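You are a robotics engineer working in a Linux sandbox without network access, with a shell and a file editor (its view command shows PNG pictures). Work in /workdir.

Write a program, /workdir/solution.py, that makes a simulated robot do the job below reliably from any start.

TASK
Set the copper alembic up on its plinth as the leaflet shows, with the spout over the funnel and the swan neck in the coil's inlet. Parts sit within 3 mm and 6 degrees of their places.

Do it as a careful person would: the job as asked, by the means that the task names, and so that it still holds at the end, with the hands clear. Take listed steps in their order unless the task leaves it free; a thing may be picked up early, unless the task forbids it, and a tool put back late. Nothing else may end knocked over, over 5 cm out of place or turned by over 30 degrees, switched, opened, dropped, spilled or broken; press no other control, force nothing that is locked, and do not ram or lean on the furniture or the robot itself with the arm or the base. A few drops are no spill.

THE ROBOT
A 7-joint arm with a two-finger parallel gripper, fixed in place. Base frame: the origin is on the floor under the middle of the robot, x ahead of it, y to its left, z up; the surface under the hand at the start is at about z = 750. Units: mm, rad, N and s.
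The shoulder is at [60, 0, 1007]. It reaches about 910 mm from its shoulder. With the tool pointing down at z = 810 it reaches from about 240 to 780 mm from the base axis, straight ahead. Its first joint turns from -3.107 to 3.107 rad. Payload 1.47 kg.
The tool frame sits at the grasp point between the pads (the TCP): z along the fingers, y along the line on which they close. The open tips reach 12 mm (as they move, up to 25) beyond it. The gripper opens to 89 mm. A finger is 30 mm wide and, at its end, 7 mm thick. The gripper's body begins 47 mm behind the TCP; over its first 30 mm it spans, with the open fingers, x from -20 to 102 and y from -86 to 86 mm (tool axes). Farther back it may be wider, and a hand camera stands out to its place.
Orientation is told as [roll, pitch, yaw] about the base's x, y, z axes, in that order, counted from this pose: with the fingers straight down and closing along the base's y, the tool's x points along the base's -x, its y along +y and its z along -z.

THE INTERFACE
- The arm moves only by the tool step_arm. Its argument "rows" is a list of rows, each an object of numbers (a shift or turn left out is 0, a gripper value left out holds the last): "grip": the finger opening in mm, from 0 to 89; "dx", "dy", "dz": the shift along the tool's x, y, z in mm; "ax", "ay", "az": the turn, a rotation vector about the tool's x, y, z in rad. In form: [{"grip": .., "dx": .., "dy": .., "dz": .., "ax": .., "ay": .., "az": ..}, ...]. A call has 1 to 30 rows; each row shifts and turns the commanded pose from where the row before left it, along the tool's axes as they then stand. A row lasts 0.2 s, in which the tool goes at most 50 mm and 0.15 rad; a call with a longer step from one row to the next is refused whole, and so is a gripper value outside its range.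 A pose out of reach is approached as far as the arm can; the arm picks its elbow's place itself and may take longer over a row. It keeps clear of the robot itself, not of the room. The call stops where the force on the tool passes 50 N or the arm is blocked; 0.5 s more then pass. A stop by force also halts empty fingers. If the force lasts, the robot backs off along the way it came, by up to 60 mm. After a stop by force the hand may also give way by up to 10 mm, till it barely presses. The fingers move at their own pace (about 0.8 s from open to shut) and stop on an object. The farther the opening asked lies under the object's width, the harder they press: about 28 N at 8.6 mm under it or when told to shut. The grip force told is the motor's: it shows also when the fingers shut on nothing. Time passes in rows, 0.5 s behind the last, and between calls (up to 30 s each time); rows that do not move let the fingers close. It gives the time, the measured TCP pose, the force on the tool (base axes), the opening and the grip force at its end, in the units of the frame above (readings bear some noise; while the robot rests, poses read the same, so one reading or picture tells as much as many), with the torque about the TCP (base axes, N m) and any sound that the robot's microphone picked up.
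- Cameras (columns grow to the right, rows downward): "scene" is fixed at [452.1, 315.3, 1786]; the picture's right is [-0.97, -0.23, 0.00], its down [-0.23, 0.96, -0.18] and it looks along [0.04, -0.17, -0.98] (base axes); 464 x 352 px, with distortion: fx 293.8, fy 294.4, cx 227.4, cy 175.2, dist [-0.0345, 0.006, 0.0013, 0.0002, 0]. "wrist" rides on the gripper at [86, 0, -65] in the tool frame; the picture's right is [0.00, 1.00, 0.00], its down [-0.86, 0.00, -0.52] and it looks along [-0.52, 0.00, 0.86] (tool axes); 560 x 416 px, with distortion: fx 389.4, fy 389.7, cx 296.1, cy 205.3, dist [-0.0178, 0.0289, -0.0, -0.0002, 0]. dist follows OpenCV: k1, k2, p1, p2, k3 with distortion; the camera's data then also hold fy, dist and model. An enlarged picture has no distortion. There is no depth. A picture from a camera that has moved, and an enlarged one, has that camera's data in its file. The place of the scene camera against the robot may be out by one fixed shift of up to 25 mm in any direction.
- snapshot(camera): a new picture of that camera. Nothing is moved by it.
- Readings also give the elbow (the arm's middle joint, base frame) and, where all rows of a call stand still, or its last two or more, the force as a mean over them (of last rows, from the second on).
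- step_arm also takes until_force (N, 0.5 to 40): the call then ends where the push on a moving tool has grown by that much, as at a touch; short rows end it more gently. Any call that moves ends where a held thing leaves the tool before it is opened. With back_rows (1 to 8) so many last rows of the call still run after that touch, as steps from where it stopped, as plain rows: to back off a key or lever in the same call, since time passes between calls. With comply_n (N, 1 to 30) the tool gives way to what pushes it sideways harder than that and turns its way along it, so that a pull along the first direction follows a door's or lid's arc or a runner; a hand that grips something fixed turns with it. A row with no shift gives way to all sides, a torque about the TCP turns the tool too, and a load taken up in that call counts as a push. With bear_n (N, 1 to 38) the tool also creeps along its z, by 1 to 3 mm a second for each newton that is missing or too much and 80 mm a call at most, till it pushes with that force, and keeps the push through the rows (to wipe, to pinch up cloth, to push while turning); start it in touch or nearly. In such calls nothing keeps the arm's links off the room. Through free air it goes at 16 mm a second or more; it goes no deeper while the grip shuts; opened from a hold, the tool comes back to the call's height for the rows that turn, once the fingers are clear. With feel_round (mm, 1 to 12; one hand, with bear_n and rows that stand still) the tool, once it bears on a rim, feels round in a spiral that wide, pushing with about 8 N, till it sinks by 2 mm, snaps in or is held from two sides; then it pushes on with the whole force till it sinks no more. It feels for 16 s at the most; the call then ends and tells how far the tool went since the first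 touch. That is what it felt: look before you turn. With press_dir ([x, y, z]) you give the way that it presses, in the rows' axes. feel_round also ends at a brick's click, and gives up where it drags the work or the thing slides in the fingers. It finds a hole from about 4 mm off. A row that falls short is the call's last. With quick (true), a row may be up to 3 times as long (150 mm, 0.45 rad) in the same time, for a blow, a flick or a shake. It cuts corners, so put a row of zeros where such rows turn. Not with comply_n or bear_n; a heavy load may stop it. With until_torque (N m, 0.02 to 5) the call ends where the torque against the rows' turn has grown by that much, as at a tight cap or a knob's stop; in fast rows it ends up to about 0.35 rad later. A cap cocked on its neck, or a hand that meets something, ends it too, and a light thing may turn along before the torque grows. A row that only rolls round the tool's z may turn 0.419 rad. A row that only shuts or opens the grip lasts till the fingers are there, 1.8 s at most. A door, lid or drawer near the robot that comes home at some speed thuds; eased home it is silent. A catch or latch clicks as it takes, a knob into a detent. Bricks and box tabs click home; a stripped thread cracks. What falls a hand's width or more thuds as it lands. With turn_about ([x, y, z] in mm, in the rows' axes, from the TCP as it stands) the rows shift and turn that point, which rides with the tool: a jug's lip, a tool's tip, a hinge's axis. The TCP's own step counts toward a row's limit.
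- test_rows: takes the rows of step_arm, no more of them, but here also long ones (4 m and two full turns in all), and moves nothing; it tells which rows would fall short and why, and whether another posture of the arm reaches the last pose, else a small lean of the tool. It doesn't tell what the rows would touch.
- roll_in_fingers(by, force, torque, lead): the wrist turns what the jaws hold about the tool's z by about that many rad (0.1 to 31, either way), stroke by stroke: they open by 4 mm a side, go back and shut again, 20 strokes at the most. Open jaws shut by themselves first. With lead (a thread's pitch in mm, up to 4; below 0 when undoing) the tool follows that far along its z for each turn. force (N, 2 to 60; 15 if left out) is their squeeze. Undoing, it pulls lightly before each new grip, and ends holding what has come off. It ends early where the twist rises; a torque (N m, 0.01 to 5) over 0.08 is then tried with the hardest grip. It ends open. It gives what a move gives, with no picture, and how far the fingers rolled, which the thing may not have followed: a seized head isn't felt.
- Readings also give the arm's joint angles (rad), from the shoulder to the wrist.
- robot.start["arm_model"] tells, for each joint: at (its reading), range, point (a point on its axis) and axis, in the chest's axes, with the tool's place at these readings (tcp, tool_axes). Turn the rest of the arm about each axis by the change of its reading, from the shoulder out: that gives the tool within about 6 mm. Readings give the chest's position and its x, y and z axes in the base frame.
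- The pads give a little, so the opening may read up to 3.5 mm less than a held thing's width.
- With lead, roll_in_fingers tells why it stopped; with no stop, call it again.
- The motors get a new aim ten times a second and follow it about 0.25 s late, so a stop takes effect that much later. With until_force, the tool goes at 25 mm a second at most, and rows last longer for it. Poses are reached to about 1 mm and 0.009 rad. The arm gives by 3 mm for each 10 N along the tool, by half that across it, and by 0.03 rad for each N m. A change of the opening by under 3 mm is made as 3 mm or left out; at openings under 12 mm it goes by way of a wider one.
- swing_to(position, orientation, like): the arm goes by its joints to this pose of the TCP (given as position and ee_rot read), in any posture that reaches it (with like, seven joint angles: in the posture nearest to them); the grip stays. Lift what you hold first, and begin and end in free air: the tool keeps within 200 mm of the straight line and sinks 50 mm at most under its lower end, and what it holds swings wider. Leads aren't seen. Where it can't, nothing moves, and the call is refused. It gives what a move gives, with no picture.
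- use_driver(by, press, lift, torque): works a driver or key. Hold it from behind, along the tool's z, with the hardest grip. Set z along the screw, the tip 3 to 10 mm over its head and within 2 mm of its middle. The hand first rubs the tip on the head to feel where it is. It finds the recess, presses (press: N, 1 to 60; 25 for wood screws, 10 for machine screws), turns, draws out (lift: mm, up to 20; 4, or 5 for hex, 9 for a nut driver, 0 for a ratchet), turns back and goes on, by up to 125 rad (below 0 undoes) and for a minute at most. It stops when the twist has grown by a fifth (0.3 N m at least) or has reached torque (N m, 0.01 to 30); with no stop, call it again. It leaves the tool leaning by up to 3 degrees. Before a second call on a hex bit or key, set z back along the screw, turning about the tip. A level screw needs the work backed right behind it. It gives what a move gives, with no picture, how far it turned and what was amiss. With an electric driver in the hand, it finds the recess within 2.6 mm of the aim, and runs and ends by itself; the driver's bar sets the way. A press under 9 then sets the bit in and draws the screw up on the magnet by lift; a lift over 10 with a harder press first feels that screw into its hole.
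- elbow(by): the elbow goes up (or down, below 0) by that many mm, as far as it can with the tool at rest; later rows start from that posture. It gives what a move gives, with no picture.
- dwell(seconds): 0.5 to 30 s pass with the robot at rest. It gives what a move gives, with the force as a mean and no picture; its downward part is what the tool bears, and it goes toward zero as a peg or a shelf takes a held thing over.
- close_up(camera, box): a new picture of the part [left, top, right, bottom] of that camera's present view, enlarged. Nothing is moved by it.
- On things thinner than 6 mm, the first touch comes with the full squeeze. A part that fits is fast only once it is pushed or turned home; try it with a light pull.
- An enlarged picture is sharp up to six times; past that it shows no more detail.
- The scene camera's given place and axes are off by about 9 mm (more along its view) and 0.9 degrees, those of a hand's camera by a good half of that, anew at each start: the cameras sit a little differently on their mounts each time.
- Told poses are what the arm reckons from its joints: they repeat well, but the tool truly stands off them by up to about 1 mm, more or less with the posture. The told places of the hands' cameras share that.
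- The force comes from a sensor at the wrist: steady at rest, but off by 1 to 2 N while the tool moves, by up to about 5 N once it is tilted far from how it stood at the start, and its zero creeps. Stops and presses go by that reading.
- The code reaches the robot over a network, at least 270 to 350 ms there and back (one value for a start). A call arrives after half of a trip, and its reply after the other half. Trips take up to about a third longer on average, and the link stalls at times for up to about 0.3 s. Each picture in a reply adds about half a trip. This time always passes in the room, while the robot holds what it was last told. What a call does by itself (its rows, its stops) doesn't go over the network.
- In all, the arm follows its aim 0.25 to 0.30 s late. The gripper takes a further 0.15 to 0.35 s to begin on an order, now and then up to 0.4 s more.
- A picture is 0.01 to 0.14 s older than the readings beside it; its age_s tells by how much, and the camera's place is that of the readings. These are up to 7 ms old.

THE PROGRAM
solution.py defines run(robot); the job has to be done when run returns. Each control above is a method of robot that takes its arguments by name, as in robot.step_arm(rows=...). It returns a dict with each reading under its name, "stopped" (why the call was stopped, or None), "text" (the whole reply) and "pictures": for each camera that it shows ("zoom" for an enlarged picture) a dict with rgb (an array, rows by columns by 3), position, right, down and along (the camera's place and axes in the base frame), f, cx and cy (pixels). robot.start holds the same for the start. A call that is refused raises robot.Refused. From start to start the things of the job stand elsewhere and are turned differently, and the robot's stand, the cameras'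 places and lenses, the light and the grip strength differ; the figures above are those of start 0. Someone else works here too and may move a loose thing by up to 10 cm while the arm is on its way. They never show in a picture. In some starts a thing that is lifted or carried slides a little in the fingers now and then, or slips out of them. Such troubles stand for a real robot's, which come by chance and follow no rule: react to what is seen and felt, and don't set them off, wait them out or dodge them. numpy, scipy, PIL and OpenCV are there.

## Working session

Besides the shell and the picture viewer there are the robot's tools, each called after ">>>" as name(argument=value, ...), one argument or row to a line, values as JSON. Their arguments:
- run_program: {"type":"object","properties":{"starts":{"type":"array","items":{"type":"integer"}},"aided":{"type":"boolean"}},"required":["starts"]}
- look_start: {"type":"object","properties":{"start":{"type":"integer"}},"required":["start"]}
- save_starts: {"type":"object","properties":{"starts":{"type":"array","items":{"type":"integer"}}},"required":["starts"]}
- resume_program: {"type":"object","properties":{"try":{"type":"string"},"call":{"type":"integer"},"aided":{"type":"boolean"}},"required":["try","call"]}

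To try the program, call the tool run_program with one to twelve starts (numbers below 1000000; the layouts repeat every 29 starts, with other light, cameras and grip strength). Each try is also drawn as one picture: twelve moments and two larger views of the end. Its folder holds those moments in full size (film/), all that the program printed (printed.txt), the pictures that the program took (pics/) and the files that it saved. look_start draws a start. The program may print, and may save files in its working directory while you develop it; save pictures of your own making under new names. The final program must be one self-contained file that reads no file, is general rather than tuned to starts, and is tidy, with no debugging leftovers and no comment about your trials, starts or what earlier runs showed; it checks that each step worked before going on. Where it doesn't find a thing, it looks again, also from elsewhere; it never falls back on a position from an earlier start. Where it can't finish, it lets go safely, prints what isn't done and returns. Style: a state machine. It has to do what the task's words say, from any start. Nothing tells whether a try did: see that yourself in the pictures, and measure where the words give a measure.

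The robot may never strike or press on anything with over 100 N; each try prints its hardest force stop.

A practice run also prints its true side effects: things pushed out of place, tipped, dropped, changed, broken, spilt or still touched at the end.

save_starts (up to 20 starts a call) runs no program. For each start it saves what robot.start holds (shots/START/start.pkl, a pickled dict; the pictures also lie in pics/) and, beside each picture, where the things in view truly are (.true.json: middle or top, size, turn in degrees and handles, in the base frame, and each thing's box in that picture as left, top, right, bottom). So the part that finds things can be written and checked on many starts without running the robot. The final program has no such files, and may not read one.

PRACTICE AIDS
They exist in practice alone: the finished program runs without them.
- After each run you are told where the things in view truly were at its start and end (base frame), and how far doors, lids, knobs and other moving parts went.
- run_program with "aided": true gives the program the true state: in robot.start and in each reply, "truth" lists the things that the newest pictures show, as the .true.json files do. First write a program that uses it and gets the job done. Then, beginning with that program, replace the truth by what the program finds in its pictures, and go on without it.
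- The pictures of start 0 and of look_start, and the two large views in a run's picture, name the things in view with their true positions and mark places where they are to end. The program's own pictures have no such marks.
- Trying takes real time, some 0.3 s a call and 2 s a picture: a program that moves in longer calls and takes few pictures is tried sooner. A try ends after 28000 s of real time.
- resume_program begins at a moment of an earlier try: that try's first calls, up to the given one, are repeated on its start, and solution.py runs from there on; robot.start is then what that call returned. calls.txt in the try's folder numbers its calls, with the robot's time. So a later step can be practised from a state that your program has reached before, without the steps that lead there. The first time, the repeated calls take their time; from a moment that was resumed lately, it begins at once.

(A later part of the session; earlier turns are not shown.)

```bash
cd /workdir && ls runs/032_start1069 && cat dev/hooks.py && grep -n "thermo" runs/032_start1069/log.txt | head -60
```

```text
calls.txt
film
film.png
log.txt
out.pkl
pics
printed.txt
solution.py
# ---- development hooks (never part of the final program)
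import time as _time, pickle as _pickle, os as _os, traceback as _tb, sys as _sys
np.set_printoptions(precision=2, suppress=True, linewidth=220)
_LOG=open('log.txt','w'); _T0=_time.process_time(); _N=[0]; _JOB=[None]; _VIEWS=[]; _FITS=[]
def _log(*a):
    j=_JOB[0]; t=j.arm.reading['time_s'] if j else 0
    _LOG.write(f"{t:6.1f} #{_N[0]} "+' '.join(map(str,a))+'\n');_LOG.flush()
def _name(shape):
    for n,p in PARTS.items():
        if p.shape is shape: return n
    return {id(PLINTH):'plinth',id(HOLDERS):'holders',id(LEAFLET):'leaflet'}.get(id(shape),'?')
_look=Arm.look
def _look2(self):
    v=_look(self); v.number=len(_VIEWS); _VIEWS.append((cv2.imencode('.jpg',v.rgb,[cv2.IMWRITE_JPEG_QUALITY,97])[1],v.f,v.centre,v.told)); return v
_NAMES={'spirit burner':'burner','copper boiler':'boiler','copper column':'column','petal sieve':'sieve','onion helmet':'helmet','cooler pedestal':'pedestal','receiver phial':'phial','phial funnel':'funnel','cooling bucket':'bucket','cooling coil':'coil','swan neck pipe':'swan neck','dial thermometer':'thermometer'}
_TRUE={}
def _truth(r):
    t=r.get('truth') or []
    if isinstance(t,dict): t=[x for v in t.values() for x in v]
    j=_JOB[0]
    for x in t:
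        n=_NAMES.get(x['name'],x['name']);c=np.array(x.get('centre') or x.get('top'),float)
        mine=j and j.part and j.part.name==n and j.grasped is not None
        if n in _TRUE and not mine and not _TRUE[n][3] and (np.linalg.norm(c-_TRUE[n][0])>2.5 or abs((x.get('tilt') or 0)-_TRUE[n][2])>4):
            _log(f"   MOVED {n} {_TRUE[n][0]} y{_TRUE[n][1]} t{_TRUE[n][2]} -> {c} y{x.get('yaw')} t{x.get('tilt')} (last seen {_TRUE[n][4]:.0f}) tcp{np.array(j.arm.reading['position'])}")
        _TRUE[n]=(c,x.get('yaw'),x.get('tilt') or 0,mine,j.arm.reading['time_s'] if j else 0)
class _Spy:
    def __init__(s,robot): s.r=robot; s.n=0; _truth(robot.start)
    def __getattr__(s,k):
        f=getattr(s.r,k)
        if k in('start','Refused'): return f
        def call(**a):
            r=f(**a); s.n+=1; _N[0]=s.n
            if k=='snapshot': _truth(r)
            for w in ('thud','click','crack','sound'):
                if w in r['text']: _log('   SOUND',r['text'][max(0,r['text'].index(w)-60):][:160].replace('\n',' | ')); break
            return r
        return call
def _terr(n,pl):
    if n not in _TRUE or pl is None: return ''
    c,y,t=_TRUE[n][:3]
    return f"truth{c} y{y} t{t} err{apply(pl,PARTS[n].shape.middle)-c} myyaw{np.degrees(np.arctan2(pl[1,0],pl[0,0])):.0f} mytilt{np.degrees(angle_between(pl[:3,2],Z)):.0f}"
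_print=print
def print(*a,**k):
    if 'file' not in k: _log('   PRINT',*a)
    _print(*a,**k)
_tc=tick_contrast
def tick_contrast(v,d):
    r=_tc(v,d);_log(f"   ticks v{v.number} {1000*r:.1f} cos {facing(d,v.pose[:3,3]):.2f}");return r
_find=Survey.find
def _find2(self,parts,st,m):
    r=_find(self,parts,st,m);_log('   found',[v.number for v in self.views],[(s.part.name,round(float(s.score),2),'?'*s.doubtful) for s in r] if len(parts)>1 else [(s.part.name,round(float(s.score),2),s.middle,_terr(s.part.name,s.place)) for s in r]);return r
Survey.find=_find2
Arm.look=_look2
_fit=fit_pose
def fit_pose(views,shape,guess,leeway,blurs,spacing=1.5,others=(),about=None):
    place,fit=_fit(views,shape,guess,leeway,blurs,spacing,others,about)
    f=_sys._getframe(1); chain=[]
    while f and len(chain)<4: chain.append(f.f_code.co_name); f=f.f_back
    if not {'judge','<lambda>','spot_plinth'}&set(chain) and spacing!=3.0:
        k=len(_FITS)
        _FITS.append(dict(chain=chain,name=_name(shape),guess=guess,place=place,leeway=leeway,blurs=blurs,about=about,support=fit.support,
            views=[(v.number,v.pose,[(_name(s) if isinstance(s,Shape) else float(2*s.blocks[0,0,1]),p) for s,p in v.screens]) for v in views],others=[(_name(s),p) for s,p in others]))
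        _log(f"   fit{k} {[c for c in chain if c not in('refit','fitted','<listcomp>')][0]:16s}{_name(shape):11s} v{[v.number for v in views]} sup {fit.support:.2f} n {fit.length:4.0f} d{fit.values[:3]} r{np.degrees(fit.values[3:])}")
    return place,fit
_feel=Arm.feel
def _feel2(self,tool,force,stride=1.0):
    f0=np.array(self.reading['ft_force']);t0=np.array(self.reading['torque'])
    r=_feel(self,tool,force,stride)
    _log(f"   feel touched={r} left{tool_of(self.reading)[:3,3]-tool[:3,3]} df{np.array(self.reading['ft_force'])-f0} {'' if not r or 'as much as was asked' in self.reading['stopped'] else self.reading['stopped']}")
    return r
Arm.feel=_feel2
_step=Arm.step
def _step2(self,poses,**o):
    r=_step(self,poses,**o)
    if not r and not o: _log('   STOP',self.reading['text'][:400])
    return r
Arm.step=_step2
_grip=Arm.grip
def _grip2(self,o):
    before=self.opening;z=self.reading['position'][2];_grip(self,o)
    if o==0 or before==0: _log(f"   grip {o} gap {self.gap} force {self.reading['gripper_force']} f{np.array(self.reading['ft_force'])} dz {self.reading['position'][2]-z:.1f} q{np.array(self.reading['joint angles'])}")
Arm.grip=_grip2
_sw=Arm.swing
def _sw2(self,tool):
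    t0=self.reading['time_s'];q0=np.array(self.reading['joint angles']);_sw(self,tool);q=np.array(self.reading['joint angles'])
    dq=q-solve_arm(tool)[0][0];e=self.aim[:3,3]-tool[:3,3]
    if _VERBOSE or np.abs(dq).max()>.15 or np.linalg.norm(e)>3 or self.reading['stopped']: _log(f"   swing {self.reading['time_s']-t0:.1f}s move {np.abs(q-q0).max():.2f} dq{dq} e{e} {self.reading['stopped']}")
Arm.swing=_sw2
_VERBOSE=False
_lal=Job.look_at_load; _INH=[None]
def _lal2(self,leeway,**k):
    try: return _lal(self,leeway,**k)
    finally:
        n=self.part.name
        if n in _TRUE and self.grasped is not None:
            c,y,t=_TRUE[n][:3];pl=self.arm.aim@self.grasped;loc=apply(inverse(self.arm.aim),c)
            e=apply(inverse(self.arm.aim),apply(pl,self.part.shape.middle))-loc;mt=np.degrees(angle_between(pl[:3,2],Z))
            if _INH[0] and _INH[0][0] is self.transfer.source and np.linalg.norm(loc-_INH[0][1])>2: _log(f"   SLID {n} in tool frame {loc-_INH[0][1]} down={-self.arm.aim[2,:3]} gap {self.arm.gap} truth{c} t{t}")
            _INH[0]=(self.transfer.source,loc)
            if np.linalg.norm(e)>2.2 or abs(mt-t)>2: _log(f"   LOADERR {n} e(tool){e} tilt mine {mt:.1f} true {t}")
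Job.look_at_load=_lal2
_fg=fit_group
def fit_group(views,things,about,others):
    m,fit=_fg(views,things,about,others);k=len(_FITS)
    _FITS.append(dict(chain=['group'],name=[_name(s) for s,_ in things],place=[m@p for _,p in things],guess=[p for _,p in things],about=about,support=fit.support,
            views=[(v.number,v.pose,[(_name(s) if isinstance(s,Shape) else float(2*s.blocks[0,0,1]),p) for s,p in v.screens]) for v in views],others=[(_name(s),p) for s,p in others]))
    _log(f"   fit{k} group {len(things)} v{[v.number for v in views]} sup {fit.support:.2f} n {fit.length:4.0f} d{fit.values[:2]} r{np.degrees(fit.values[2]):.2f}")
    return m,fit
_ce=Job.centre
def _ce2(self,place):
    a=self.arm.aim.copy();f0=np.array(self.arm.reading['ft_force']);n=_N[0];_ce(self,place)
    _log(f"   centre away{(self.scene.seat(self.part)-place)[:3,3]} moved{tool_of(self.arm.reading)[:3,3]-a[:3,3]} calls {_N[0]-n} df{np.array(self.arm.reading['ft_force'])-f0}")
Job.centre=_ce2
_so=Job.stands_out
def _so2(self,views,part,place):
    r=_so(self,views,part,place);_log(f"   own {part.name} {r:.2f}");return r
Job.stands_out=_so2
def _wrap(name):
    fn=getattr(Job,name)
    def state(self,*a):
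        _JOB[0]=self; name=='choose' or _log(name.upper(),self.part.name if self.part else '')
        try: r=fn(self,*a)
        except Exception as e:
            _log('   !!',repr(e),'' if isinstance(e,Setback) else _tb.format_exc()); raise
        t=self.transfer
        if r and r.__name__=='grasp':
            lean=lambda p:round(np.degrees(angle_between((p@t.hold)[:3,2],-Z)))
            _log(f"   plan cost {t.cost:.1f} w{t.width} lean {lean(t.source)}>{lean(t.target)} src{t.source[:3,3]} tilt {np.degrees(angle_between(t.source[:3,2],Z)):.0f} dst{t.target[:3,3]} tcp{t.hold[:3,3]}")
        if name=='inspect': _log('   seen',_terr(self.part.name,self.scene.places.get(self.part.name)))
        if name=='check':
            p=self.part;pl=self.scene.places.get(p.name)
            if pl is not None: _log(f"   placed off{apply(inverse(self.scene.seat(p)),pl[:3,3])} misfit{np.array(misfit(p,pl,self.scene.seat(p)))*(1,1,57.3)}",_terr(p.name,pl))
        if name=='survey':
            _log('   mount',self.arm.mount[:3,3],'plinth',self.scene.plinth[:3,3],'missing',[n for n in PARTS if n not in self.scene.places],self.awkward)
        return r
    state.__name__=name; setattr(Job,name,state)
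for _n in 'find_plinth survey search choose inspect grasp carry insert release check recover make_room review finish give_up'.split():
    if hasattr(Job,_n): _wrap(_n)
_run=run
def run(robot):
    try: _run(_Spy(robot))
    except Exception:
        _log(_tb.format_exc()); _print(_tb.format_exc()[-150:])
    j=_JOB[0]
    _pickle.dump(dict(views=_VIEWS,fits=_FITS,mount=j.arm.mount,
        scene=j.scene and (j.scene.board,j.scene.plinth,j.scene.leaflet,j.scene.places)),open('out.pkl','wb'))
    _log('END cpu',round(_time.process_time()-_T0),'rss',__import__('resource').getrusage(0).ru_maxrss//1024)
    if _TRUE and j.scene:
        pc,py=_TRUE['walnut plinth'][:2];P=pose((pc[0],pc[1],773))@turn(np.radians(py)*Z);out=[]
        for n,p in PARTS.items():
            c,y,t=_TRUE[n][:3];m=p.shape.middle*(0,0,1) if p.folds>1 or n in('coil','thermometer') else p.shape.middle
            d=np.linalg.norm(c-apply(P@p.seat,m));a=0 if p.folds==24 else (y-py+180/p.folds)%(360/p.folds)-180/p.folds
            out.append(f"{n[:4]} {d:.1f}"+(f"/{a:.0f}" if p.folds<24 else '')+(f" t{t}" if t>1 else ''))
        _log('FINAL',' '.join(out))
4:  49.3 #31    found [7, 8, 9, 10, 11, 12, 13, 14] [('burner', 0.59, ''), ('stove ring', 0.55, ''), ('boiler', 0.72, ''), ('column', 0.69, ''), ('sieve', 0.76, ''), ('helmet', 0.71, ''), ('pedestal', 0.77, ''), ('phial', 0.6, ''), ('funnel', 0.57, ''), ('bucket', 0.71, ''), ('coil', 0.56, ''), ('swan neck', 0.71, ''), ('thermometer', 0.62, '')]
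5:  49.3 #31    mount [ 3.39 -4.65  6.91] plinth [654.64 -50.67 774.23] missing [] {'thermometer': np.float64(10.800083394851754)}
215: 399.3 #214    fit71 check_others    thermometer v[70] sup 0.71 n  202 d[-0.33 -0.44  0.18] r[-0.15  1.08  0.99]
307: 555.5 #304    fit111 check_others    thermometer v[95] sup 0.52 n  209 d[-0.76  0.6   0.34] r[ 0.98  1.44 -1.27]
335: 598.8 #329    fit123 check_others    thermometer v[102, 103] sup 0.66 n  369 d[-0.49  0.48  0.26] r[ 0.15  1.15 -1.32]
341: 604.7 #332    fit126 check_others    thermometer v[104] sup 0.68 n  158 d[-0.12  0.58  0.2 ] r[-0.19  1.46 -0.52]
398: 697.9 #383    fit155 check_others    thermometer v[119] sup 0.63 n  204 d[-0.65  0.5   0.18] r[ 0.91  1.08 -1.15]
403: 702.3 #386    fit157 check_others    thermometer v[120] sup 0.55 n  206 d[-0.86  0.53  0.24] r[ 0.76  1.42 -1.39]
438: 742.6 #410    fit177 check_others    thermometer v[127] sup 0.68 n  197 d[-0.28 -0.4   0.24] r[-0.79  1.54  1.26]
447: 755.0 #416    fit182 check_others    thermometer v[130, 131] sup 0.67 n  308 d[-0.25  1.1   0.57] r[ 1.29  1.45 -3.66]
483: 831.4 #448    fit198 check_others    thermometer v[138, 140] sup 0.66 n  320 d[-0.03 -0.43  0.27] r[-0.71  1.35  1.6 ]
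487: 839.1 #452    fit200 check_others    thermometer v[141, 142] sup 0.68 n  381 d[-0.22  0.22  0.43] r[ 0.35  1.94 -0.54]
532: 882.9 #476    fit228 check_others    thermometer v[149] sup 0.57 n  173 d[ 0.02 -0.38  0.12] r[-0.47  1.57  1.53]
534: 882.9 #476 INSPECT thermometer
535: 892.8 #481    fit229 <genexpr>       thermometer v[151, 152] sup 0.60 n  345 d[-0.57  0.34  0.33] r[ 0.11  1.23 -2.35]
536: 892.8 #481    fit230 faced           thermometer v[151, 152] sup 0.57 n  345 d[-0.   -0.01 -0.04] r[-0.09 -0.13  0.05]
537: 892.8 #481    fit231 faced           thermometer v[151, 152] sup 0.46 n  506 d[0.1  0.2  0.64] r[ 1.15  1.4  -1.68]
542: 892.8 #481 GRASP thermometer
543: 898.1 #484    fit232 grasp           thermometer v[153] sup 0.53 n  178 d[ 0.48  0.07 -0.  ] r[ 0.04  0.2  -0.21]
547: 906.0 #489    fit233 look_at_load    thermometer v[154] sup 0.66 n  131 d[-0.07 -0.39 -0.55] r[ 0.62 -1.14  0.13]
548: 906.0 #489    fit234 look_at_load    thermometer v[154] sup 0.61 n  133 d[ 0.05 -0.04 -0.04] r[-0.26  0.01 -0.07]
549: 906.0 #489    fit235 look_at_load    thermometer v[154] sup 0.64 n  132 d[ 0.05 -0.01 -0.07] r[-0.26 -0.16 -0.27]
550: 906.0 #489    fit236 look_at_load    thermometer v[154] sup 0.62 n  131 d[ 0.07 -0.03 -0.06] r[-0.14 -0.03 -0.08]
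551: 906.0 #489    fit237 look_at_load    thermometer v[154] sup 0.61 n  131 d[ 0.06 -0.04 -0.03] r[-0.04  0.09  0.03]
552: 906.0 #489 CARRY thermometer
553: 911.9 #490 INSERT thermometer
554: 911.9 #491    fit238 look_at_load    thermometer v[155] sup 0.59 n  134 d[ 0.09 -0.01 -0.13] r[-0.2  -0.17 -0.19]
555: 911.9 #491    fit239 look_at_load    thermometer v[155] sup 0.56 n  135 d[ 0.07  0.03 -0.01] r[-0.31  0.23 -0.33]
556: 911.9 #491    fit240 look_at_load    thermometer v[155] sup 0.56 n  133 d[ 0.07  0.01 -0.03] r[-0.14  0.18 -0.1 ]
557: 911.9 #491    fit241 look_at_load    thermometer v[155] sup 0.57 n  131 d[ 0.08 -0.02 -0.04] r[0.01 0.16 0.1 ]
558: 911.9 #491    fit242 look_at_load    thermometer v[155] sup 0.57 n  131 d[ 0.08 -0.01 -0.02] r[0.09 0.26 0.09]
560: 914.8 #493    fit244 look_at_load    thermometer v[156] sup 0.61 n  134 d[ 0.02 -0.   -0.04] r[-0.09 -0.03 -0.07]
561: 914.8 #493    fit245 look_at_load    thermometer v[156] sup 0.57 n  133 d[ 0.02 -0.01  0.01] r[-0.12  0.07 -0.02]
562: 914.8 #493    fit246 look_at_load    thermometer v[156] sup 0.58 n  132 d[ 0.02  0.01 -0.01] r[-0.16  0.03 -0.2 ]
563: 914.8 #493    fit247 look_at_load    thermometer v[156] sup 0.57 n  131 d[ 0.03 -0.02 -0.  ] r[0.08 0.05 0.12]
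564: 914.8 #493    fit248 look_at_load    thermometer v[156] sup 0.57 n  131 d[0.03 0.01 0.01] r[-0.08  0.08 -0.18]
568: 925.8 #500    fit250 look_at_load    thermometer v[157] sup 0.60 n  121 d[ 0.02 -0.01 -0.06] r[-0.12 -0.05 -0.07]
570: 925.8 #500 RELEASE thermometer
572: 930.3 #502 CHECK thermometer
573: 930.3 #503    fit251 check           thermometer v[158] sup 0.66 n  162 d[ 0.01 -0.28 -0.07] r[ 0.01 -0.01  0.17]
575: 930.3 #503 INSPECT thermometer
576: 941.1 #509    fit252 <genexpr>       thermometer v[159, 160] sup 0.67 n  354 d[ 0.64  0.62 -0.81] r[-0.61  1.2  -0.18]
577: 943.6 #511    fit253 faced           thermometer v[159, 160, 161] sup 0.61 n  509 d[-0.05  0.21  0.33] r[-0.   -0.25  0.06]
578: 943.6 #511    fit254 faced           thermometer v[159, 160, 161] sup 0.55 n  584 d[-0.22  0.08  0.44] r[-0.25  0.08  0.23]
583: 943.6 #511 GRASP thermometer
584: 948.5 #514    fit255 grasp           thermometer v[162] sup 0.62 n  161 d[-0.16  0.22 -0.03] r[ 0.07 -0.11  0.03]
588: 956.4 #519    fit256 look_at_load    thermometer v[163] sup 0.66 n  132 d[-0.06  0.31 -0.19] r[-0.64 -0.66  0.07]
589: 956.4 #519    fit257 look_at_load    thermometer v[163] sup 0.49 n  134 d[ 0.08  0.03 -0.07] r[ 0.19 -0.17 -0.01]
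590: 956.4 #519    fit258 look_at_load    thermometer v[163] sup 0.51 n  134 d[ 0.06  0.03 -0.07] r[ 0.27 -0.27  0.01]
591: 956.4 #519    fit259 look_at_load    thermometer v[163] sup 0.49 n  131 d[ 0.08  0.03 -0.07] r[ 0.12 -0.27 -0.02]
592: 956.4 #519    fit260 look_at_load    thermometer v[163] sup 0.48 n  134 d[ 0.1   0.01 -0.07] r[-0.5  -0.16  0.02]
593: 956.4 #519 CARRY thermometer
609: 964.5 #520 RECOVER thermometer
611: 966.4 #521    PRINT The thermometer is not where it was.
614: 970.2 #523 SEARCH thermometer
616: 977.9 #528    fit261 <genexpr>       thermometer v[164, 165] sup 0.25 n  377 d[-2.09  0.37 -1.38] r[  0.05   4.69 -10.23]
617: 977.9 #528    fit262 <genexpr>       thermometer v[164, 165] sup 0.45 n  337 d[ 3.04 -1.48  1.75] r[ 1.27  0.47 -5.66]
618: 977.9 #528    fit263 <genexpr>       thermometer v[164, 165] sup 0.41 n  375 d[1.02 2.28 1.33] r[-3.17 -4.96 -0.64]
619: 977.9 #528    fit264 <genexpr>       thermometer v[164, 165] sup 0.44 n  327 d[ 3.06 -0.71  1.36] r[ 0.67  0.15 -3.81]
620: 977.9 #528    fit265 <genexpr>       thermometer v[164, 165] sup 0.37 n  347 d[0.48 1.21 2.14] r[-0.97 -4.7  -2.82]
```

View /workdir/runs/032_start1069/film.png

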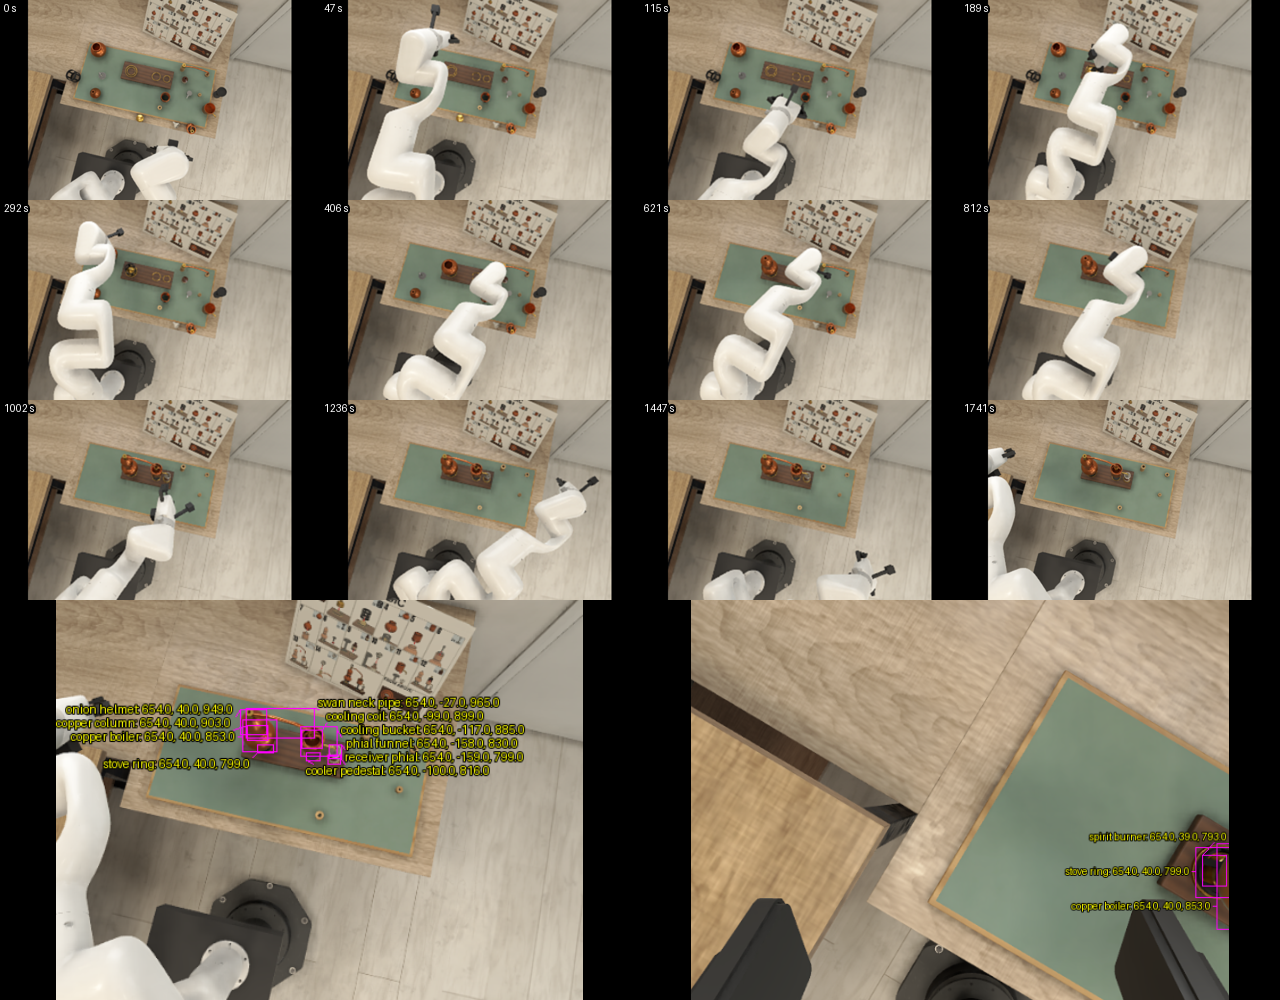

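```bash
cd /workdir && sed -n 536,546p runs/032_start1069/log.txt | cut -c1-260; sed -n 577,616p runs/032_start1069/log.txt | cut -c1-400; sed -n 515,524p runs/032_start1069/calls.txt | cut -c1-1500
```

```text
 892.8 #481    fit230 faced           thermometer v[151, 152] sup 0.57 n  345 d[-0.   -0.01 -0.04] r[-0.09 -0.13  0.05]
 892.8 #481    fit231 faced           thermometer v[151, 152] sup 0.46 n  506 d[0.1  0.2  0.64] r[ 1.15  1.4  -1.68]
 892.8 #481    ticks v151 0.2 cos -0.89
 892.8 #481    ticks v151 0.2 cos 0.89
 892.8 #481    plan cost 10.9 w28 lean 18>70 src[ 576.13 -286.66  764.57] tilt 88 dst[ 609.55 -350.88  763.12] tcp[ 0.   27.04 29.14]
 892.8 #481    seen 
 892.8 #481 GRASP thermometer
 898.1 #484    fit232 grasp           thermometer v[153] sup 0.53 n  178 d[ 0.48  0.07 -0.  ] r[ 0.04  0.2  -0.21]
 900.0 #485    feel touched=False left[-0.27  0.2   0.26] df[ 0.1  0.2 -1.2] 
 902.6 #486    feel touched=False left[-0.36  0.62 -0.2 ] df[ 0.1 -0.3  0.4] 
 904.1 #487    grip 0 gap 27.9 force 28.5 f[ 0.4 -0.1  0.2] dz -0.2 q[-0.48  1.03  0.    0.94 -0.05  1.49 -0.15]
 943.6 #511    fit253 faced           thermometer v[159, 160, 161] sup 0.61 n  509 d[-0.05  0.21  0.33] r[-0.   -0.25  0.06]
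 943.6 #511    fit254 faced           thermometer v[159, 160, 161] sup 0.55 n  584 d[-0.22  0.08  0.44] r[-0.25  0.08  0.23]
 943.6 #511    ticks v161 0.5 cos -0.82
 943.6 #511    ticks v161 0.5 cos 0.82
 943.6 #511    plan cost 4.1 w28 lean 1>0 src[ 608.43 -351.55  762.56] tilt 1 dst[653.99  39.53 991.23] tcp[-0.    0.   49.77]
 943.6 #511    seen 
 943.6 #511 GRASP thermometer
 948.5 #514    fit255 grasp           thermometer v[162] sup 0.62 n  161 d[-0.16  0.22 -0.03] r[ 0.07 -0.11  0.03]
 950.5 #515    feel touched=False left[-0.06 -0.37  0.  ] df[0.1 0.2 0.6] 
 953.0 #516    feel touched=False left[-0.36  0.03  0.  ] df[ 0.4 -0.1  0. ] 
 954.5 #517    grip 0 gap 27.9 force 27.8 f[0.2 0.1 0.2] dz 0.4 q[-0.55  0.79 -0.02  1.35  0.01  1.01  1.88]
 956.4 #519    fit256 look_at_load    thermometer v[163] sup 0.66 n  132 d[-0.06  0.31 -0.19] r[-0.64 -0.66  0.07]
 956.4 #519    fit257 look_at_load    thermometer v[163] sup 0.49 n  134 d[ 0.08  0.03 -0.07] r[ 0.19 -0.17 -0.01]
 956.4 #519    fit258 look_at_load    thermometer v[163] sup 0.51 n  134 d[ 0.06  0.03 -0.07] r[ 0.27 -0.27  0.01]
 956.4 #519    fit259 look_at_load    thermometer v[163] sup 0.49 n  131 d[ 0.08  0.03 -0.07] r[ 0.12 -0.27 -0.02]
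 956.4 #519    fit260 look_at_load    thermometer v[163] sup 0.48 n  134 d[ 0.1   0.01 -0.07] r[-0.5  -0.16  0.02]
 956.4 #519 CARRY thermometer
 956.4 #520    SOUND  [[1.0, 0.0, 0.0], [0.0, 1.0, 0.0], [0.0, 0.0, 1.0]] | heard: thud | stopped in row 20: the held thing left the tool; the commanded pose is now the measured one
 964.5 #520    STOP time_s: 964.5
position: [607.1, -32.6, 1044.4]
ee_rot: [-0.002, 0.003, 2.669]
ft_force: [0.3, 0.3, 0.2]
torque: [-0.04, 0.05, 0.03]
finger_gap: 0.0
gripper_force: 22.1
joint angles: [-0.3, 0.246, 0.283, 1.52, -0.07, 1.381, 0.459]
elbow: [179.0, -21.9, 1279.3]
joints allow a turn about the tool's z of: [2.618, -3.665]
chest position: [0.1, -0.1, 1006.9]
chest axes: [[1.0, 0.0, 0.0], [0.0, 1.0, 0.0]
 964.5 #520    !! Setback('the arm stopped: stopped in row 20: the held thing left the tool; the commanded pose is now the measured one') 
 964.5 #520    PRINT carry: the arm stopped: stopped in row 20: the held thing left the tool; the commanded pose is now the measured one
 964.5 #520 RECOVER thermometer
 964.5 #521    SOUND  [[1.0, 0.0, 0.0], [0.0, 1.0, 0.0], [0.0, 0.0, 1.0]] | heard: thud
 966.4 #521    PRINT The thermometer is not where it was.
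 969.1 #522    feel touched=False left[-0.15  0.42  0.7 ] df[0.3 0.1 0.3] 
 970.2 #523    feel touched=False left[-0.25  0.32  0.6 ] df[-0.2  0.  -0.5] 
 970.2 #523 SEARCH thermometer
 974.7 #525    grip 89.0 gap 88.8 force 0.1 f[ 0.3  0.3 -0.2] dz 1.5 q[ 0.13 -0.32  0.01  2.18 -0.09  0.58 -0.68]
 977.9 #528    fit261 <genexpr>       thermometer v[164, 165] sup 0.25 n  377 d[-2.09  0.37 -1.38] r[  0.05   4.69 -10.23]
515 950.5 s step_arm
516 953.0 s step_arm
517 954.5 s step_arm
518 956.4 s step_arm
519 956.7 s snapshot
520 964.5 s step_arm
521 966.4 s dwell
522 969.1 s step_arm
523 970.2 s step_arm
524 972.7 s swing_to
```

```bash
cd /workdir && cat src/f_space.py
```

```text
# ------------------------------------------------------- room and free routes

TRAVEL_ROOM, LEAST_ROOM = 22.0, 7.0
WELL_INSIDE = (-335, -150, -np.inf), (330, np.inf, np.inf)


def sweep(start, end):
    """Tool poses along a straight line between two sets of joint angles."""
    count = 2 + int(np.abs(end - start) @ (70, 70, 50, 50, 25, 25, 10))
    return [tool_at(joints) for joints in np.linspace(start, end, count)]


def strides(poses, shift_unit, turn_unit):
    """The way along a chain of poses, counted in shifts or turns, whichever is more."""
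    poses = np.array(poses)
    shifts = np.linalg.norm(np.diff(poses[:, :3, 3], axis=0), axis=1)
    turns = np.linalg.norm(np.diff(poses[:, :3, :3], axis=0), axis=(1, 2)) / np.sqrt(2)
    return np.r_[0, np.cumsum(np.maximum(shifts / shift_unit, turns / turn_unit) + 1e-9)]


def within(points, centre, radius):
    away = points - centre
    return points[np.einsum("ij,ij->i", away, away) < radius ** 2]


class Space:
    """The room that the table, the bench beside it, the board and the given (shape, pose) pairs leave."""

    def __init__(self, board, things):
        self.board, self.things = board, [*things, (BENCH, board)]
        self.rim = apply(board, BOARD.edges(1000 * Z, 2.5)[:, :3])
        self.cloud = np.vstack([self.rim, *(apply(place, shape.skin) for shape, place in self.things)])
        self.tall = self.cloud[self.cloud[:, 2] > board[2, 3] + 15][::5]

    def around(self, centre):
        """The same room, known more finely close to a point and not at all beyond the hand's span."""
        local = copy.copy(self)
        fine = np.vstack([self.rim, *(apply(place, shape.fine_skin) for shape, place in self.things)])
        local.cloud = np.r_[within(fine, centre, 55), within(self.cloud, centre, 120),
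                            within(self.cloud[::3], centre, 280)]
        return local

    def above_ground(self, points):
        local = apply(inverse(self.board), points)
        return np.minimum(BOARD.distance(local), local[..., 2] - TABLE_Z)

    def inward(self, points):
        """The shortest level shifts that bring points well inside the table's edges."""
        local = apply(inverse(self.board), points)
        return (np.clip(local, *WELL_INSIDE) - local) @ self.board[:3, :3].T

    def over_plinth(self, points):
        """Whether what falls from points may land on the plinth or on what stands there."""
        return (np.abs(apply(inverse(self.board), points)[..., :2]) < (190, 100)).all(-1)

    def hazard(self, points):
        """How much harm a load would come to if it fell from points."""
        return np.linalg.norm(self.inward(points), axis=-1) / 12 + 2 * self.over_plinth(points)

    def hand_room(self, tool, gap):
        return hand(gap).room(apply(inverse(tool), self.cloud))

    def line_room(self, start, end):
        share = np.clip((self.tall - start) @ (end - start) / ((end - start) @ (end - start)), 0, 1)
        return np.linalg.norm(self.tall - start - share[:, None] * (end - start), axis=1).min(initial=200)

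    def arm_room(self, links):
        return min(self.above_ground(links).min(), *map(self.line_room, links, links[1:])) - ARM_RADIUS

    def load_room(self, shape, place):
        points = within(self.cloud, apply(place, shape.middle), shape.radius + 50)
        return min(shape.distance(apply(inverse(place), points)).min(initial=50),
                   self.above_ground(apply(place, shape.skin)).min())

    def room(self, tool, gap, load=None, links=None):
        """The least clearance of the robot and its load, a (shape, pose in the tool's frame) pair."""
        return min(self.hand_room(tool, gap), self.above_ground(apply(tool, hand(gap).corners)).min(),
                   self.arm_room(solve_arm(tool)[2][0] if links is None else links),
                   self.load_room(load[0], tool @ load[1]) if load else np.inf)

    def lift(self, tool, gap, load, height):
        """Tool poses that lift a load and, as far as there is room, draw it in from the table's edge."""
        foot, top = raised(tool, height - 20), raised(tool, height)
        inward = self.inward(apply(tool @ load[1], load[0].middle))
        least = min(LEAST_ROOM, self.room(foot, gap, load) - 1)
        for share, more, angle in itertools.product((1, 0.6), (0, 25), (0, -0.45, 0.45, -0.8, 0.8)):
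            end = pose(share / np.cos(angle) * apply(turn(angle * Z), inward) + more * Z) @ top
            if solve_arm(end)[1][0] > 0.03 and all(self.room(blend(foot, end, at), gap, load) > least + 5 * at
                                                   for at in np.linspace(0.1, 1, 10)):
                return [tool, foot, end]
        return [tool, top]

    def route(self, posture, goal, gap, load=None):
        """A short and roomy chain of joint sweeps to a tool pose, low if a load rides along; empty if there is none."""
        ends = [(tool[:3, 3], self.room(tool, gap, load) - 2) for tool in (tool_at(posture), goal)]

        def length(a, b):
            leg = legs[a, b] = sweep(stops[a], stops[b])
            way, links, at, lack = strides(leg, 1, 1 / 170), solve_arm(leg)[2], 0, 0
            while at < way[-1]:
                k = np.searchsorted(way, at)
                need = min(TRAVEL_ROOM, *(room + 0.25 * np.linalg.norm(leg[k][:3, 3] - end) for end, room in ends))
                room = self.room(leg[k], gap, load, links[k])
                if room < min(need, LEAST_ROOM):
                    return np.inf
                lack = max(lack, need - room)
                at += max(room - 0.5 * need, 0.5 * LEAST_ROOM)
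            hazard = self.hazard([apply(tool @ load[1], load[0].middle) for tool in leg]).mean() if load else 0
            return lengths[a, b] + 100 * lack + hazard * way[-1]

        stops, legs = waypoints(posture, goal), {}
        places = np.array([tool_at(joints)[:3, 3] for joints in stops])
        lengths = (40 + np.linalg.norm(places - places[:, None], axis=-1)
                   + (110 if load else 50) * np.linalg.norm(stops - stops[:, None], axis=-1))
        if load:
            heights = np.maximum(0, places[:, 2] - self.board[2, 3] - 50)
            lengths *= 1 + (heights + heights[:, None]) / 200
        return [legs[pair] for pair in shortest_way(lengths, length)]


def shortest_way(lengths, measure):
    """The pairs of nodes on the shortest way from node 0 to node 1; none if there is no way.

    lengths holds lower bounds, and measure(a, b) gives a true length.
    """
    measured = set()
    while True:
        before, chain = dijkstra(lengths, indices=0, return_predecessors=True)[1], [1]
        while chain[0] > 0:
            chain.insert(0, before[chain[0]])
        pairs = list(itertools.pairwise(chain)) if chain[0] == 0 else []
        doubtful = [pair for pair in pairs if pair not in measured]
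        if not doubtful:
            return pairs
        measured.add(doubtful[0])
        lengths[doubtful[0]] = measure(*doubtful[0])


def waypoints(posture, goal):
    """A posture, the joint angles of a goal, and then those of raised, lowered and drawn-in poses round the two."""
    start = tool_at(posture)
    ends = solve_arm([start, goal])[0]
    between = tool_at(ends.mean(0))
    stops = [posture, ends[1]]
    for tool, pulls in ((start, (0, 120)), (goal, (0, 120)), (between, (0, 200))):
        inward = -unit(tool[:3, 3] * (1, 1, 0))
        low = min(start[2, 3], goal[2, 3]) - tool[2, 3]
        lifts = [*np.arange(low + 15, -50, 70), 0, 45, 110, 200, 330]
        for lift, pull in itertools.product(lifts, pulls):
            joints, room, _ = solve_arm([pose(lift * Z + (pull + more) * inward) @ tool for more in range(0, 200, 25)])
            if (lift or pull) and room.max() > 0:
                stops.append(joints[np.argmax(room > 0)])
    return np.array(stops)
```

```bash
cd /workdir && cat src/g_arm.py; cat src/j_planning.py
```

```text
# ------------------------------------------------------------------ the robot


class Setback(Exception):
    """A step did not go as planned."""


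class NoWay(Setback):
    """The arm has no free way to a pose."""


class Arm:
    """The robot's controls, with the pose that it was last told and its camera's true seat."""

    def __init__(self, robot):
        self.robot, self.reading = robot, robot.start
        self.aim, self.opening, self.laden = tool_of(robot.start), OPEN, False
        self.mount, self.camera_offsets = np.eye(4), []

    @property
    def gap(self):
        return self.reading["finger_gap"]

    def swing(self, tool):
        """Go by the joints to a pose, in the posture that solve_arm gives."""
        angles = Rotation.from_matrix(tool[:3, :3] @ TOOL_AT_REST).as_euler("xyz")
        self.reading = self.robot.swing_to(position=tool[:3, 3].tolist(), orientation=angles.tolist(),
                                           like=solve_arm(tool)[0][0].tolist())
        self.aim = tool_of(self.reading)

    def step(self, poses, **options):
        """Go through the poses, a row each; tell whether the last one was reached."""
        rows = rows_along([self.aim, *poses])
        for first in range(0, len(rows), 30):
            self.reading = self.robot.step_arm(rows=rows[first:first + 30], **options)
            if self.reading["stopped"]:
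                self.aim = tool_of(self.reading)
                self.laden = self.laden and "left the tool" not in self.reading["stopped"]
                return False
        self.aim = poses[-1]
        return True

    def follow(self, legs, stride=45.0):
        """Run along chains of poses, easing in and out of each."""
        poses = []
        for leg in legs:
            way = strides(leg, stride, 0.135)
            count = int(way[-1]) + 3
            speeds = np.minimum(1, np.minimum(np.arange(count) + 1, np.arange(count, 0, -1)) / 3)
            for at in np.interp(np.cumsum(speeds) / speeds.sum() * way[-1], way, np.arange(len(leg))):
                k = min(int(at), len(leg) - 2)
                poses.append(blend(leg[k], leg[k + 1], at - k))
        if not self.step(poses):
            raise Setback(f"the arm stopped: {self.reading['stopped']}")

    def glide(self, *tools, stride=15.0):
        """Move in straight lines."""
        self.follow(list(itertools.pairwise([self.aim, *tools])), stride)

    def feel(self, tool, force, stride=1.0):
        """Move slowly to a pose; tell whether something was touched on the way."""
        count = int(np.linalg.norm(tool[:3, 3] - self.aim[:3, 3]) / stride) + 1
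        return not self.step([blend(self.aim, tool, (k + 1) / count) for k in range(count)], until_force=force)

    def trim(self, tool):
        """Take up the play that leaves the tool beside a pose."""
        for _ in range(3):
            self.aim = tool_of(self.reading)
            if np.hypot(*(self.aim - tool)[:2, 3]) > 0.35:
                self.step([tool])

    def creep(self, tool, force):
        """Feel along a line in stages, each of which makes up for the drift of the last."""
        start, count = self.aim, int(np.linalg.norm((tool - self.aim)[:3, 3]) / 12) + 1
        for k in range(count):
            if self.feel(blend(start, tool, (k + 1) / count), force):
                return True
            self.aim = tool_of(self.reading)
        return False

    def settle(self):
        """Let the fingers come to rest, and read them anew."""
        self.reading = self.robot.dwell(seconds=1.0)

    def grip(self, opening):
        if opening != self.opening:
            self.opening, self.laden = opening, opening == 0
            self.reading = self.robot.step_arm(rows=[{"grip": float(opening)}])

    def look(self):
        """A picture from the hand; its camera's place also tells the tool's pose most steadily.

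        That place is told with one fixed offset in the base's axes and one in the tool's, which are taken out.
        """
        view, camera = View(self.robot.snapshot(camera="wrist")["pictures"]["wrist"]), tool_of(self.reading) @ CAMERA
        self.camera_offsets.append((np.c_[np.eye(3), camera[:3, :3]], (view.told - camera)[:3, 3]))
        slopes, offsets = map(np.concatenate, zip(*self.camera_offsets))
        view.told[:3, 3] -= slopes[-3:] @ np.linalg.solve(slopes.T @ slopes + 0.02 * np.eye(6), slopes.T @ offsets)
        view.pose, self.aim = view.told @ self.mount, view.told @ inverse(CAMERA)
        view.screens = [(hand(round(self.gap)), inverse(CAMERA @ self.mount))]
        return view


def vantages(target, distance, lean, roll):
    """Reachable tool poses whose camera looks at a point, the nearest to a wish first.

    The fingers lean away from the robot; without a roll the camera is on their far side.
    """
    bearing, wishes = np.arctan2(target[1], target[0]), []
    for more, aside, twist in itertools.product(np.arange(-4, 7) * 0.15, (0, -0.3, 0.3), (0, -0.4, 0.4, -0.8, 0.8)):
        tool = (turn(bearing * Z) @ turn(aside * X) @ turn((np.pi - lean - more) * Y)
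                @ turn((np.pi + roll + twist) * Z))
        wishes.append((abs(more) + abs(aside) + 0.6 * abs(twist),
                       pose(target - apply(tool @ CAMERA, distance * Z)) @ tool))
    tools = np.array([tool for _, tool in sorted(wishes, key=lambda wish: wish[0])])
    return tools[solve_arm(tools)[1] > 0.05]
# ------------------------------------------------------------ planning grasps

BACK_OFF, LIFT, SLACK, GROUND_ROOM, TRANSFER_COST = 42.0, 25.0, 12.0, 0.7, 2.5
PAD_DEPTHS, PAD_ASIDES = (0, 2.7, 6, 9, 13, 18), (0, -6, 6, -11, 11)


def blindness(part, tool, width):
    """How little the hand's camera would show of the worst slide of a part between the pads."""
    eye = apply(tool, CAMERA[:3, 3])
    rows = part.shape.edges(eye, 3.0)
    points = apply(inverse(tool), rows[:, :3])
    sight = apply(inverse(CAMERA), points)
    shown = (np.abs(sight[:, :2]) < sight[:, 2:] * (0.65, 0.5)).all(1) & ~hand(width).hides(points, CAMERA[:3, 3])
    across = unit(np.cross(rows[:, 3:6], rows[:, :3] - eye)) @ tool[:3, :3]
    slopes = np.c_[across[:, [0, 2]], np.cross(points, across)[:, 1] / part.shape.radius]
    if any(part.play):
        rolls = np.cross(unit(part.grips[0].line), rows[:, :3] - part.grips[0].middle) @ tool[:3, :3]
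        slopes = np.c_[slopes, (rolls * across).sum(1) / (4 * part.shape.radius)]
    edge_on = part.flat * max(0, 1 - abs(eye[1]) / 40)
    return 0.3 / (0.3 + np.linalg.eigvalsh(slopes[shown].T @ slopes[shown])[0]) + 0.6 * edge_on


class Holds:
    """Ways to hold a part: tool poses in its frame, with their widths and costs.

    Holds that differ only by a small shift are of one kind.
    """

    def __init__(self, part, ways, least_room=2.0):
        self.part, self.least_room, self.sure = part, least_room, set()
        self.tools, self.widths, self.costs, kinds = map(np.array, zip(*sorted(ways, key=lambda way: way[2])))
        _, self.typical, self.kinds = np.unique(kinds, axis=0, return_index=True, return_inverse=True)

    def confirm(self, k):
        """Reckon a hold's cost with the part's whole shape; tell whether that was done before."""
        if k in self.sure:
            return True
        self.sure.add(k)
        points, width = apply(inverse(self.tools[k]), self.part.shape.fine_skin), self.widths[k]
        if not hand(width + 1.5).room(points) or any(hand(width + SLACK).room(points + back * Z) < 3.5
                                                     for back in (0, 12, 24, 36)):
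            self.costs[k] = np.inf
        else:
            self.costs[k] += blindness(self.part, self.tools[k], width)
        return False


@cache
def all_holds(name, spare):
    """A part's holds; those with a long line of contact in the middle of the pads cost least."""
    part, ways = PARTS[name], []
    for number, grip in enumerate(grip for grip in part.grips if spare or not grip.spare):
        line, across, tip = unit(grip.line), unit(grip.across), fingertip(grip.width)
        contact = grip.middle + np.outer(np.linspace(-grip.half, grip.half, 41), line)
        square = pose(grip.middle, np.c_[np.cross(line, across), across, -line])
        turns = spins(grip.sides, line, grip.middle)[:ROUND // part.folds]
        for (k, lean), depth, aside in itertools.product(enumerate(spins(36, Y)), PAD_DEPTHS, PAD_ASIDES):
            tool = square @ lean @ shift(aside, 0, depth - tip)
            x, _, z = apply(inverse(tool), contact).T
            length = 2 * grip.half * np.mean((np.abs(x) < 13.5) & (z < tip - 1.5) & (z > tip - 30))
            if length > 3:
                cost = grip.cost + 5 / min(length, 16) + 0.015 * abs(aside) + 0.01 * abs(depth - 9)
                ways += [(spun, grip.width, cost + 0.4 * (1 + spun[2, 2]), (number, k, m))
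                         for m, spun in enumerate(turns @ tool)]
    return Holds(part, ways)


def squeeze(room):
    """The cost of working with little room."""
    return 3 / np.clip(room, 0.1, 12)


class Rest:
    """A pose at which a part rests, and what each hold costs there: a guess at first, till it is confirmed.

    The part fits sink mm deep into what bears it, and is free rise mm above its rest.
    From an unsteady rest it sinks into a final one when it is let go.
    """

    def __init__(self, holds, place, space, sink=0.0, rise=0.0, final=None):
        self.holds, self.sink, self.rise, self.final = holds, sink, rise, final or self
        self.places, self.sure, self.wide = holds.part.alike(place), set(), space
        tools = self.places @ holds.tools[holds.typical, None]
        strains, which = np.full(tools.shape[:2], np.inf), tools[..., 2, 2] < 0.1
        strains[which] = self.strain(tools[which], -0.1)[0]
        lowest = np.array([(hand(width + SLACK).corners @ spun[:, 2, :3].T).min(0)
                           for width, spun in zip(holds.widths[holds.typical], tools)])
        skin = apply(place, holds.part.shape.skin)
        ground = (skin[:, 2] - space.above_ground(skin)).min()
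        room = holds.tools[:, :, 3] @ self.places[:, 2].T + lowest[holds.kinds] - ground
        self.costs = np.where(room > GROUND_ROOM, strains[holds.kinds] + squeeze(room), np.inf)
        self.best, self.risk = self.costs.min(1), 1.5 * np.linalg.norm(turn_between(place, self.final.places[0]))

    @cached_property
    def space(self):
        return self.wide.around(apply(self.places[0], self.holds.part.grips[0].middle))

    def stations(self, tool):
        """The tool at the part, backed off from it, and with the part lifted."""
        return np.stack([tool, tool @ shift(0, 0, -BACK_OFF), raised(tool, self.rise + LIFT)], -3)

    def strain(self, tools, least):
        """What it costs the arm to work at tool poses, and where its joints are then."""
        joints, room, links = solve_arm(self.stations(tools))
        room = room.reshape(-1, 3).min(1)
        strain = np.maximum(0, 0.5 - room) + np.abs(joints[::3, [4, 6]]) @ (0.15, 0.05)
        return np.where(room > least, strain, np.inf), links

    def spun(self, k):
        """Of the poses that are all the same to the part, the best for a hold."""
        return self.places[self.costs[k].argmin()]

    def cost(self, tool, width):
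        """What a tool pose costs, with all that stands round it."""
        there, back, up = self.stations(tool)
        least, space, room = self.holds.least_room, self.space, np.inf
        for station, gap, spare in ((there, width + SLACK, 0), (there, width, 0), (back, width + SLACK, 4),
                                    (up, width, 2), ((there + back) / 2, width + SLACK, 0)):
            room = min(room, space.hand_room(station, gap) - spare)
            if room <= least:
                return np.inf
        strain, links = self.strain(tool, 0.03)
        room = min(room, min(map(space.arm_room, links)) - 5)
        ground = space.above_ground(apply(there, np.r_[hand(width).corners[:8], hand(width + SLACK).corners])).min()
        if room <= least or ground <= GROUND_ROOM:
            return np.inf
        return strain[0] + squeeze(ground) + squeeze(room) - squeeze(np.inf)

    def confirm(self, k):
        """Reckon a hold's cost with all that stands round it; tell whether that was done before."""
        at = k, self.costs[k].argmin()
        if at in self.sure:
            return True
        self.sure.add(at)
        self.costs[at] = self.cost(self.spun(k) @ self.holds.tools[k], self.holds.widths[k])
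        self.best[k] = self.costs[k].min()
        return False


@dataclass
class Transfer:
    """The first move of a plan: a hold, the part's pose before and after, and the whole plan's cost."""
    hold: np.ndarray
    width: float
    source: np.ndarray
    lift: float
    target: np.ndarray
    goal: Rest
    cost: float


def first_transfer(rests, direct=True):
    """The first step of the best way to bring a part from the first rest to the second, by way of any others."""
    holds = rests[0].holds

    def through(a, b):
        return TRANSFER_COST + holds.costs + rests[a].final.best + rests[b].best + rests[b].risk

    def measure(a, b):
        while True:
            costs = through(a, b)
            k = costs.argmin()
            if costs[k] == np.inf or (holds.confirm(k) and rests[a].final.confirm(k) and rests[b].confirm(k)):
                chosen[a, b] = k
                return costs[k]

    chosen, nodes = {}, range(len(rests))
    lengths = np.array([[through(a, b).min() for b in nodes] for a in nodes])
    if not direct:
        lengths[0, 1] = np.inf
    way = shortest_way(lengths, measure)
    if not way:
        return None
    k, goal = chosen[way[0]], rests[way[0][1]]
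    source = rests[0].places[0]
    spin = inverse(source) @ rests[0].spun(k)
    return Transfer(spin @ holds.tools[k], holds.widths[k], source, rests[0].rise + LIFT,
                    goal.spun(k) @ inverse(spin), goal, sum(lengths[pair] for pair in way))


def cheapest(rests):
    """The rest at which a part is best put down with its only hold, or None."""
    while rests:
        rest = min(rests, key=lambda option: option.best[0] + option.risk)
        if rest.best[0] == np.inf:
            return None
        if rest.confirm(0):
            return rest
```

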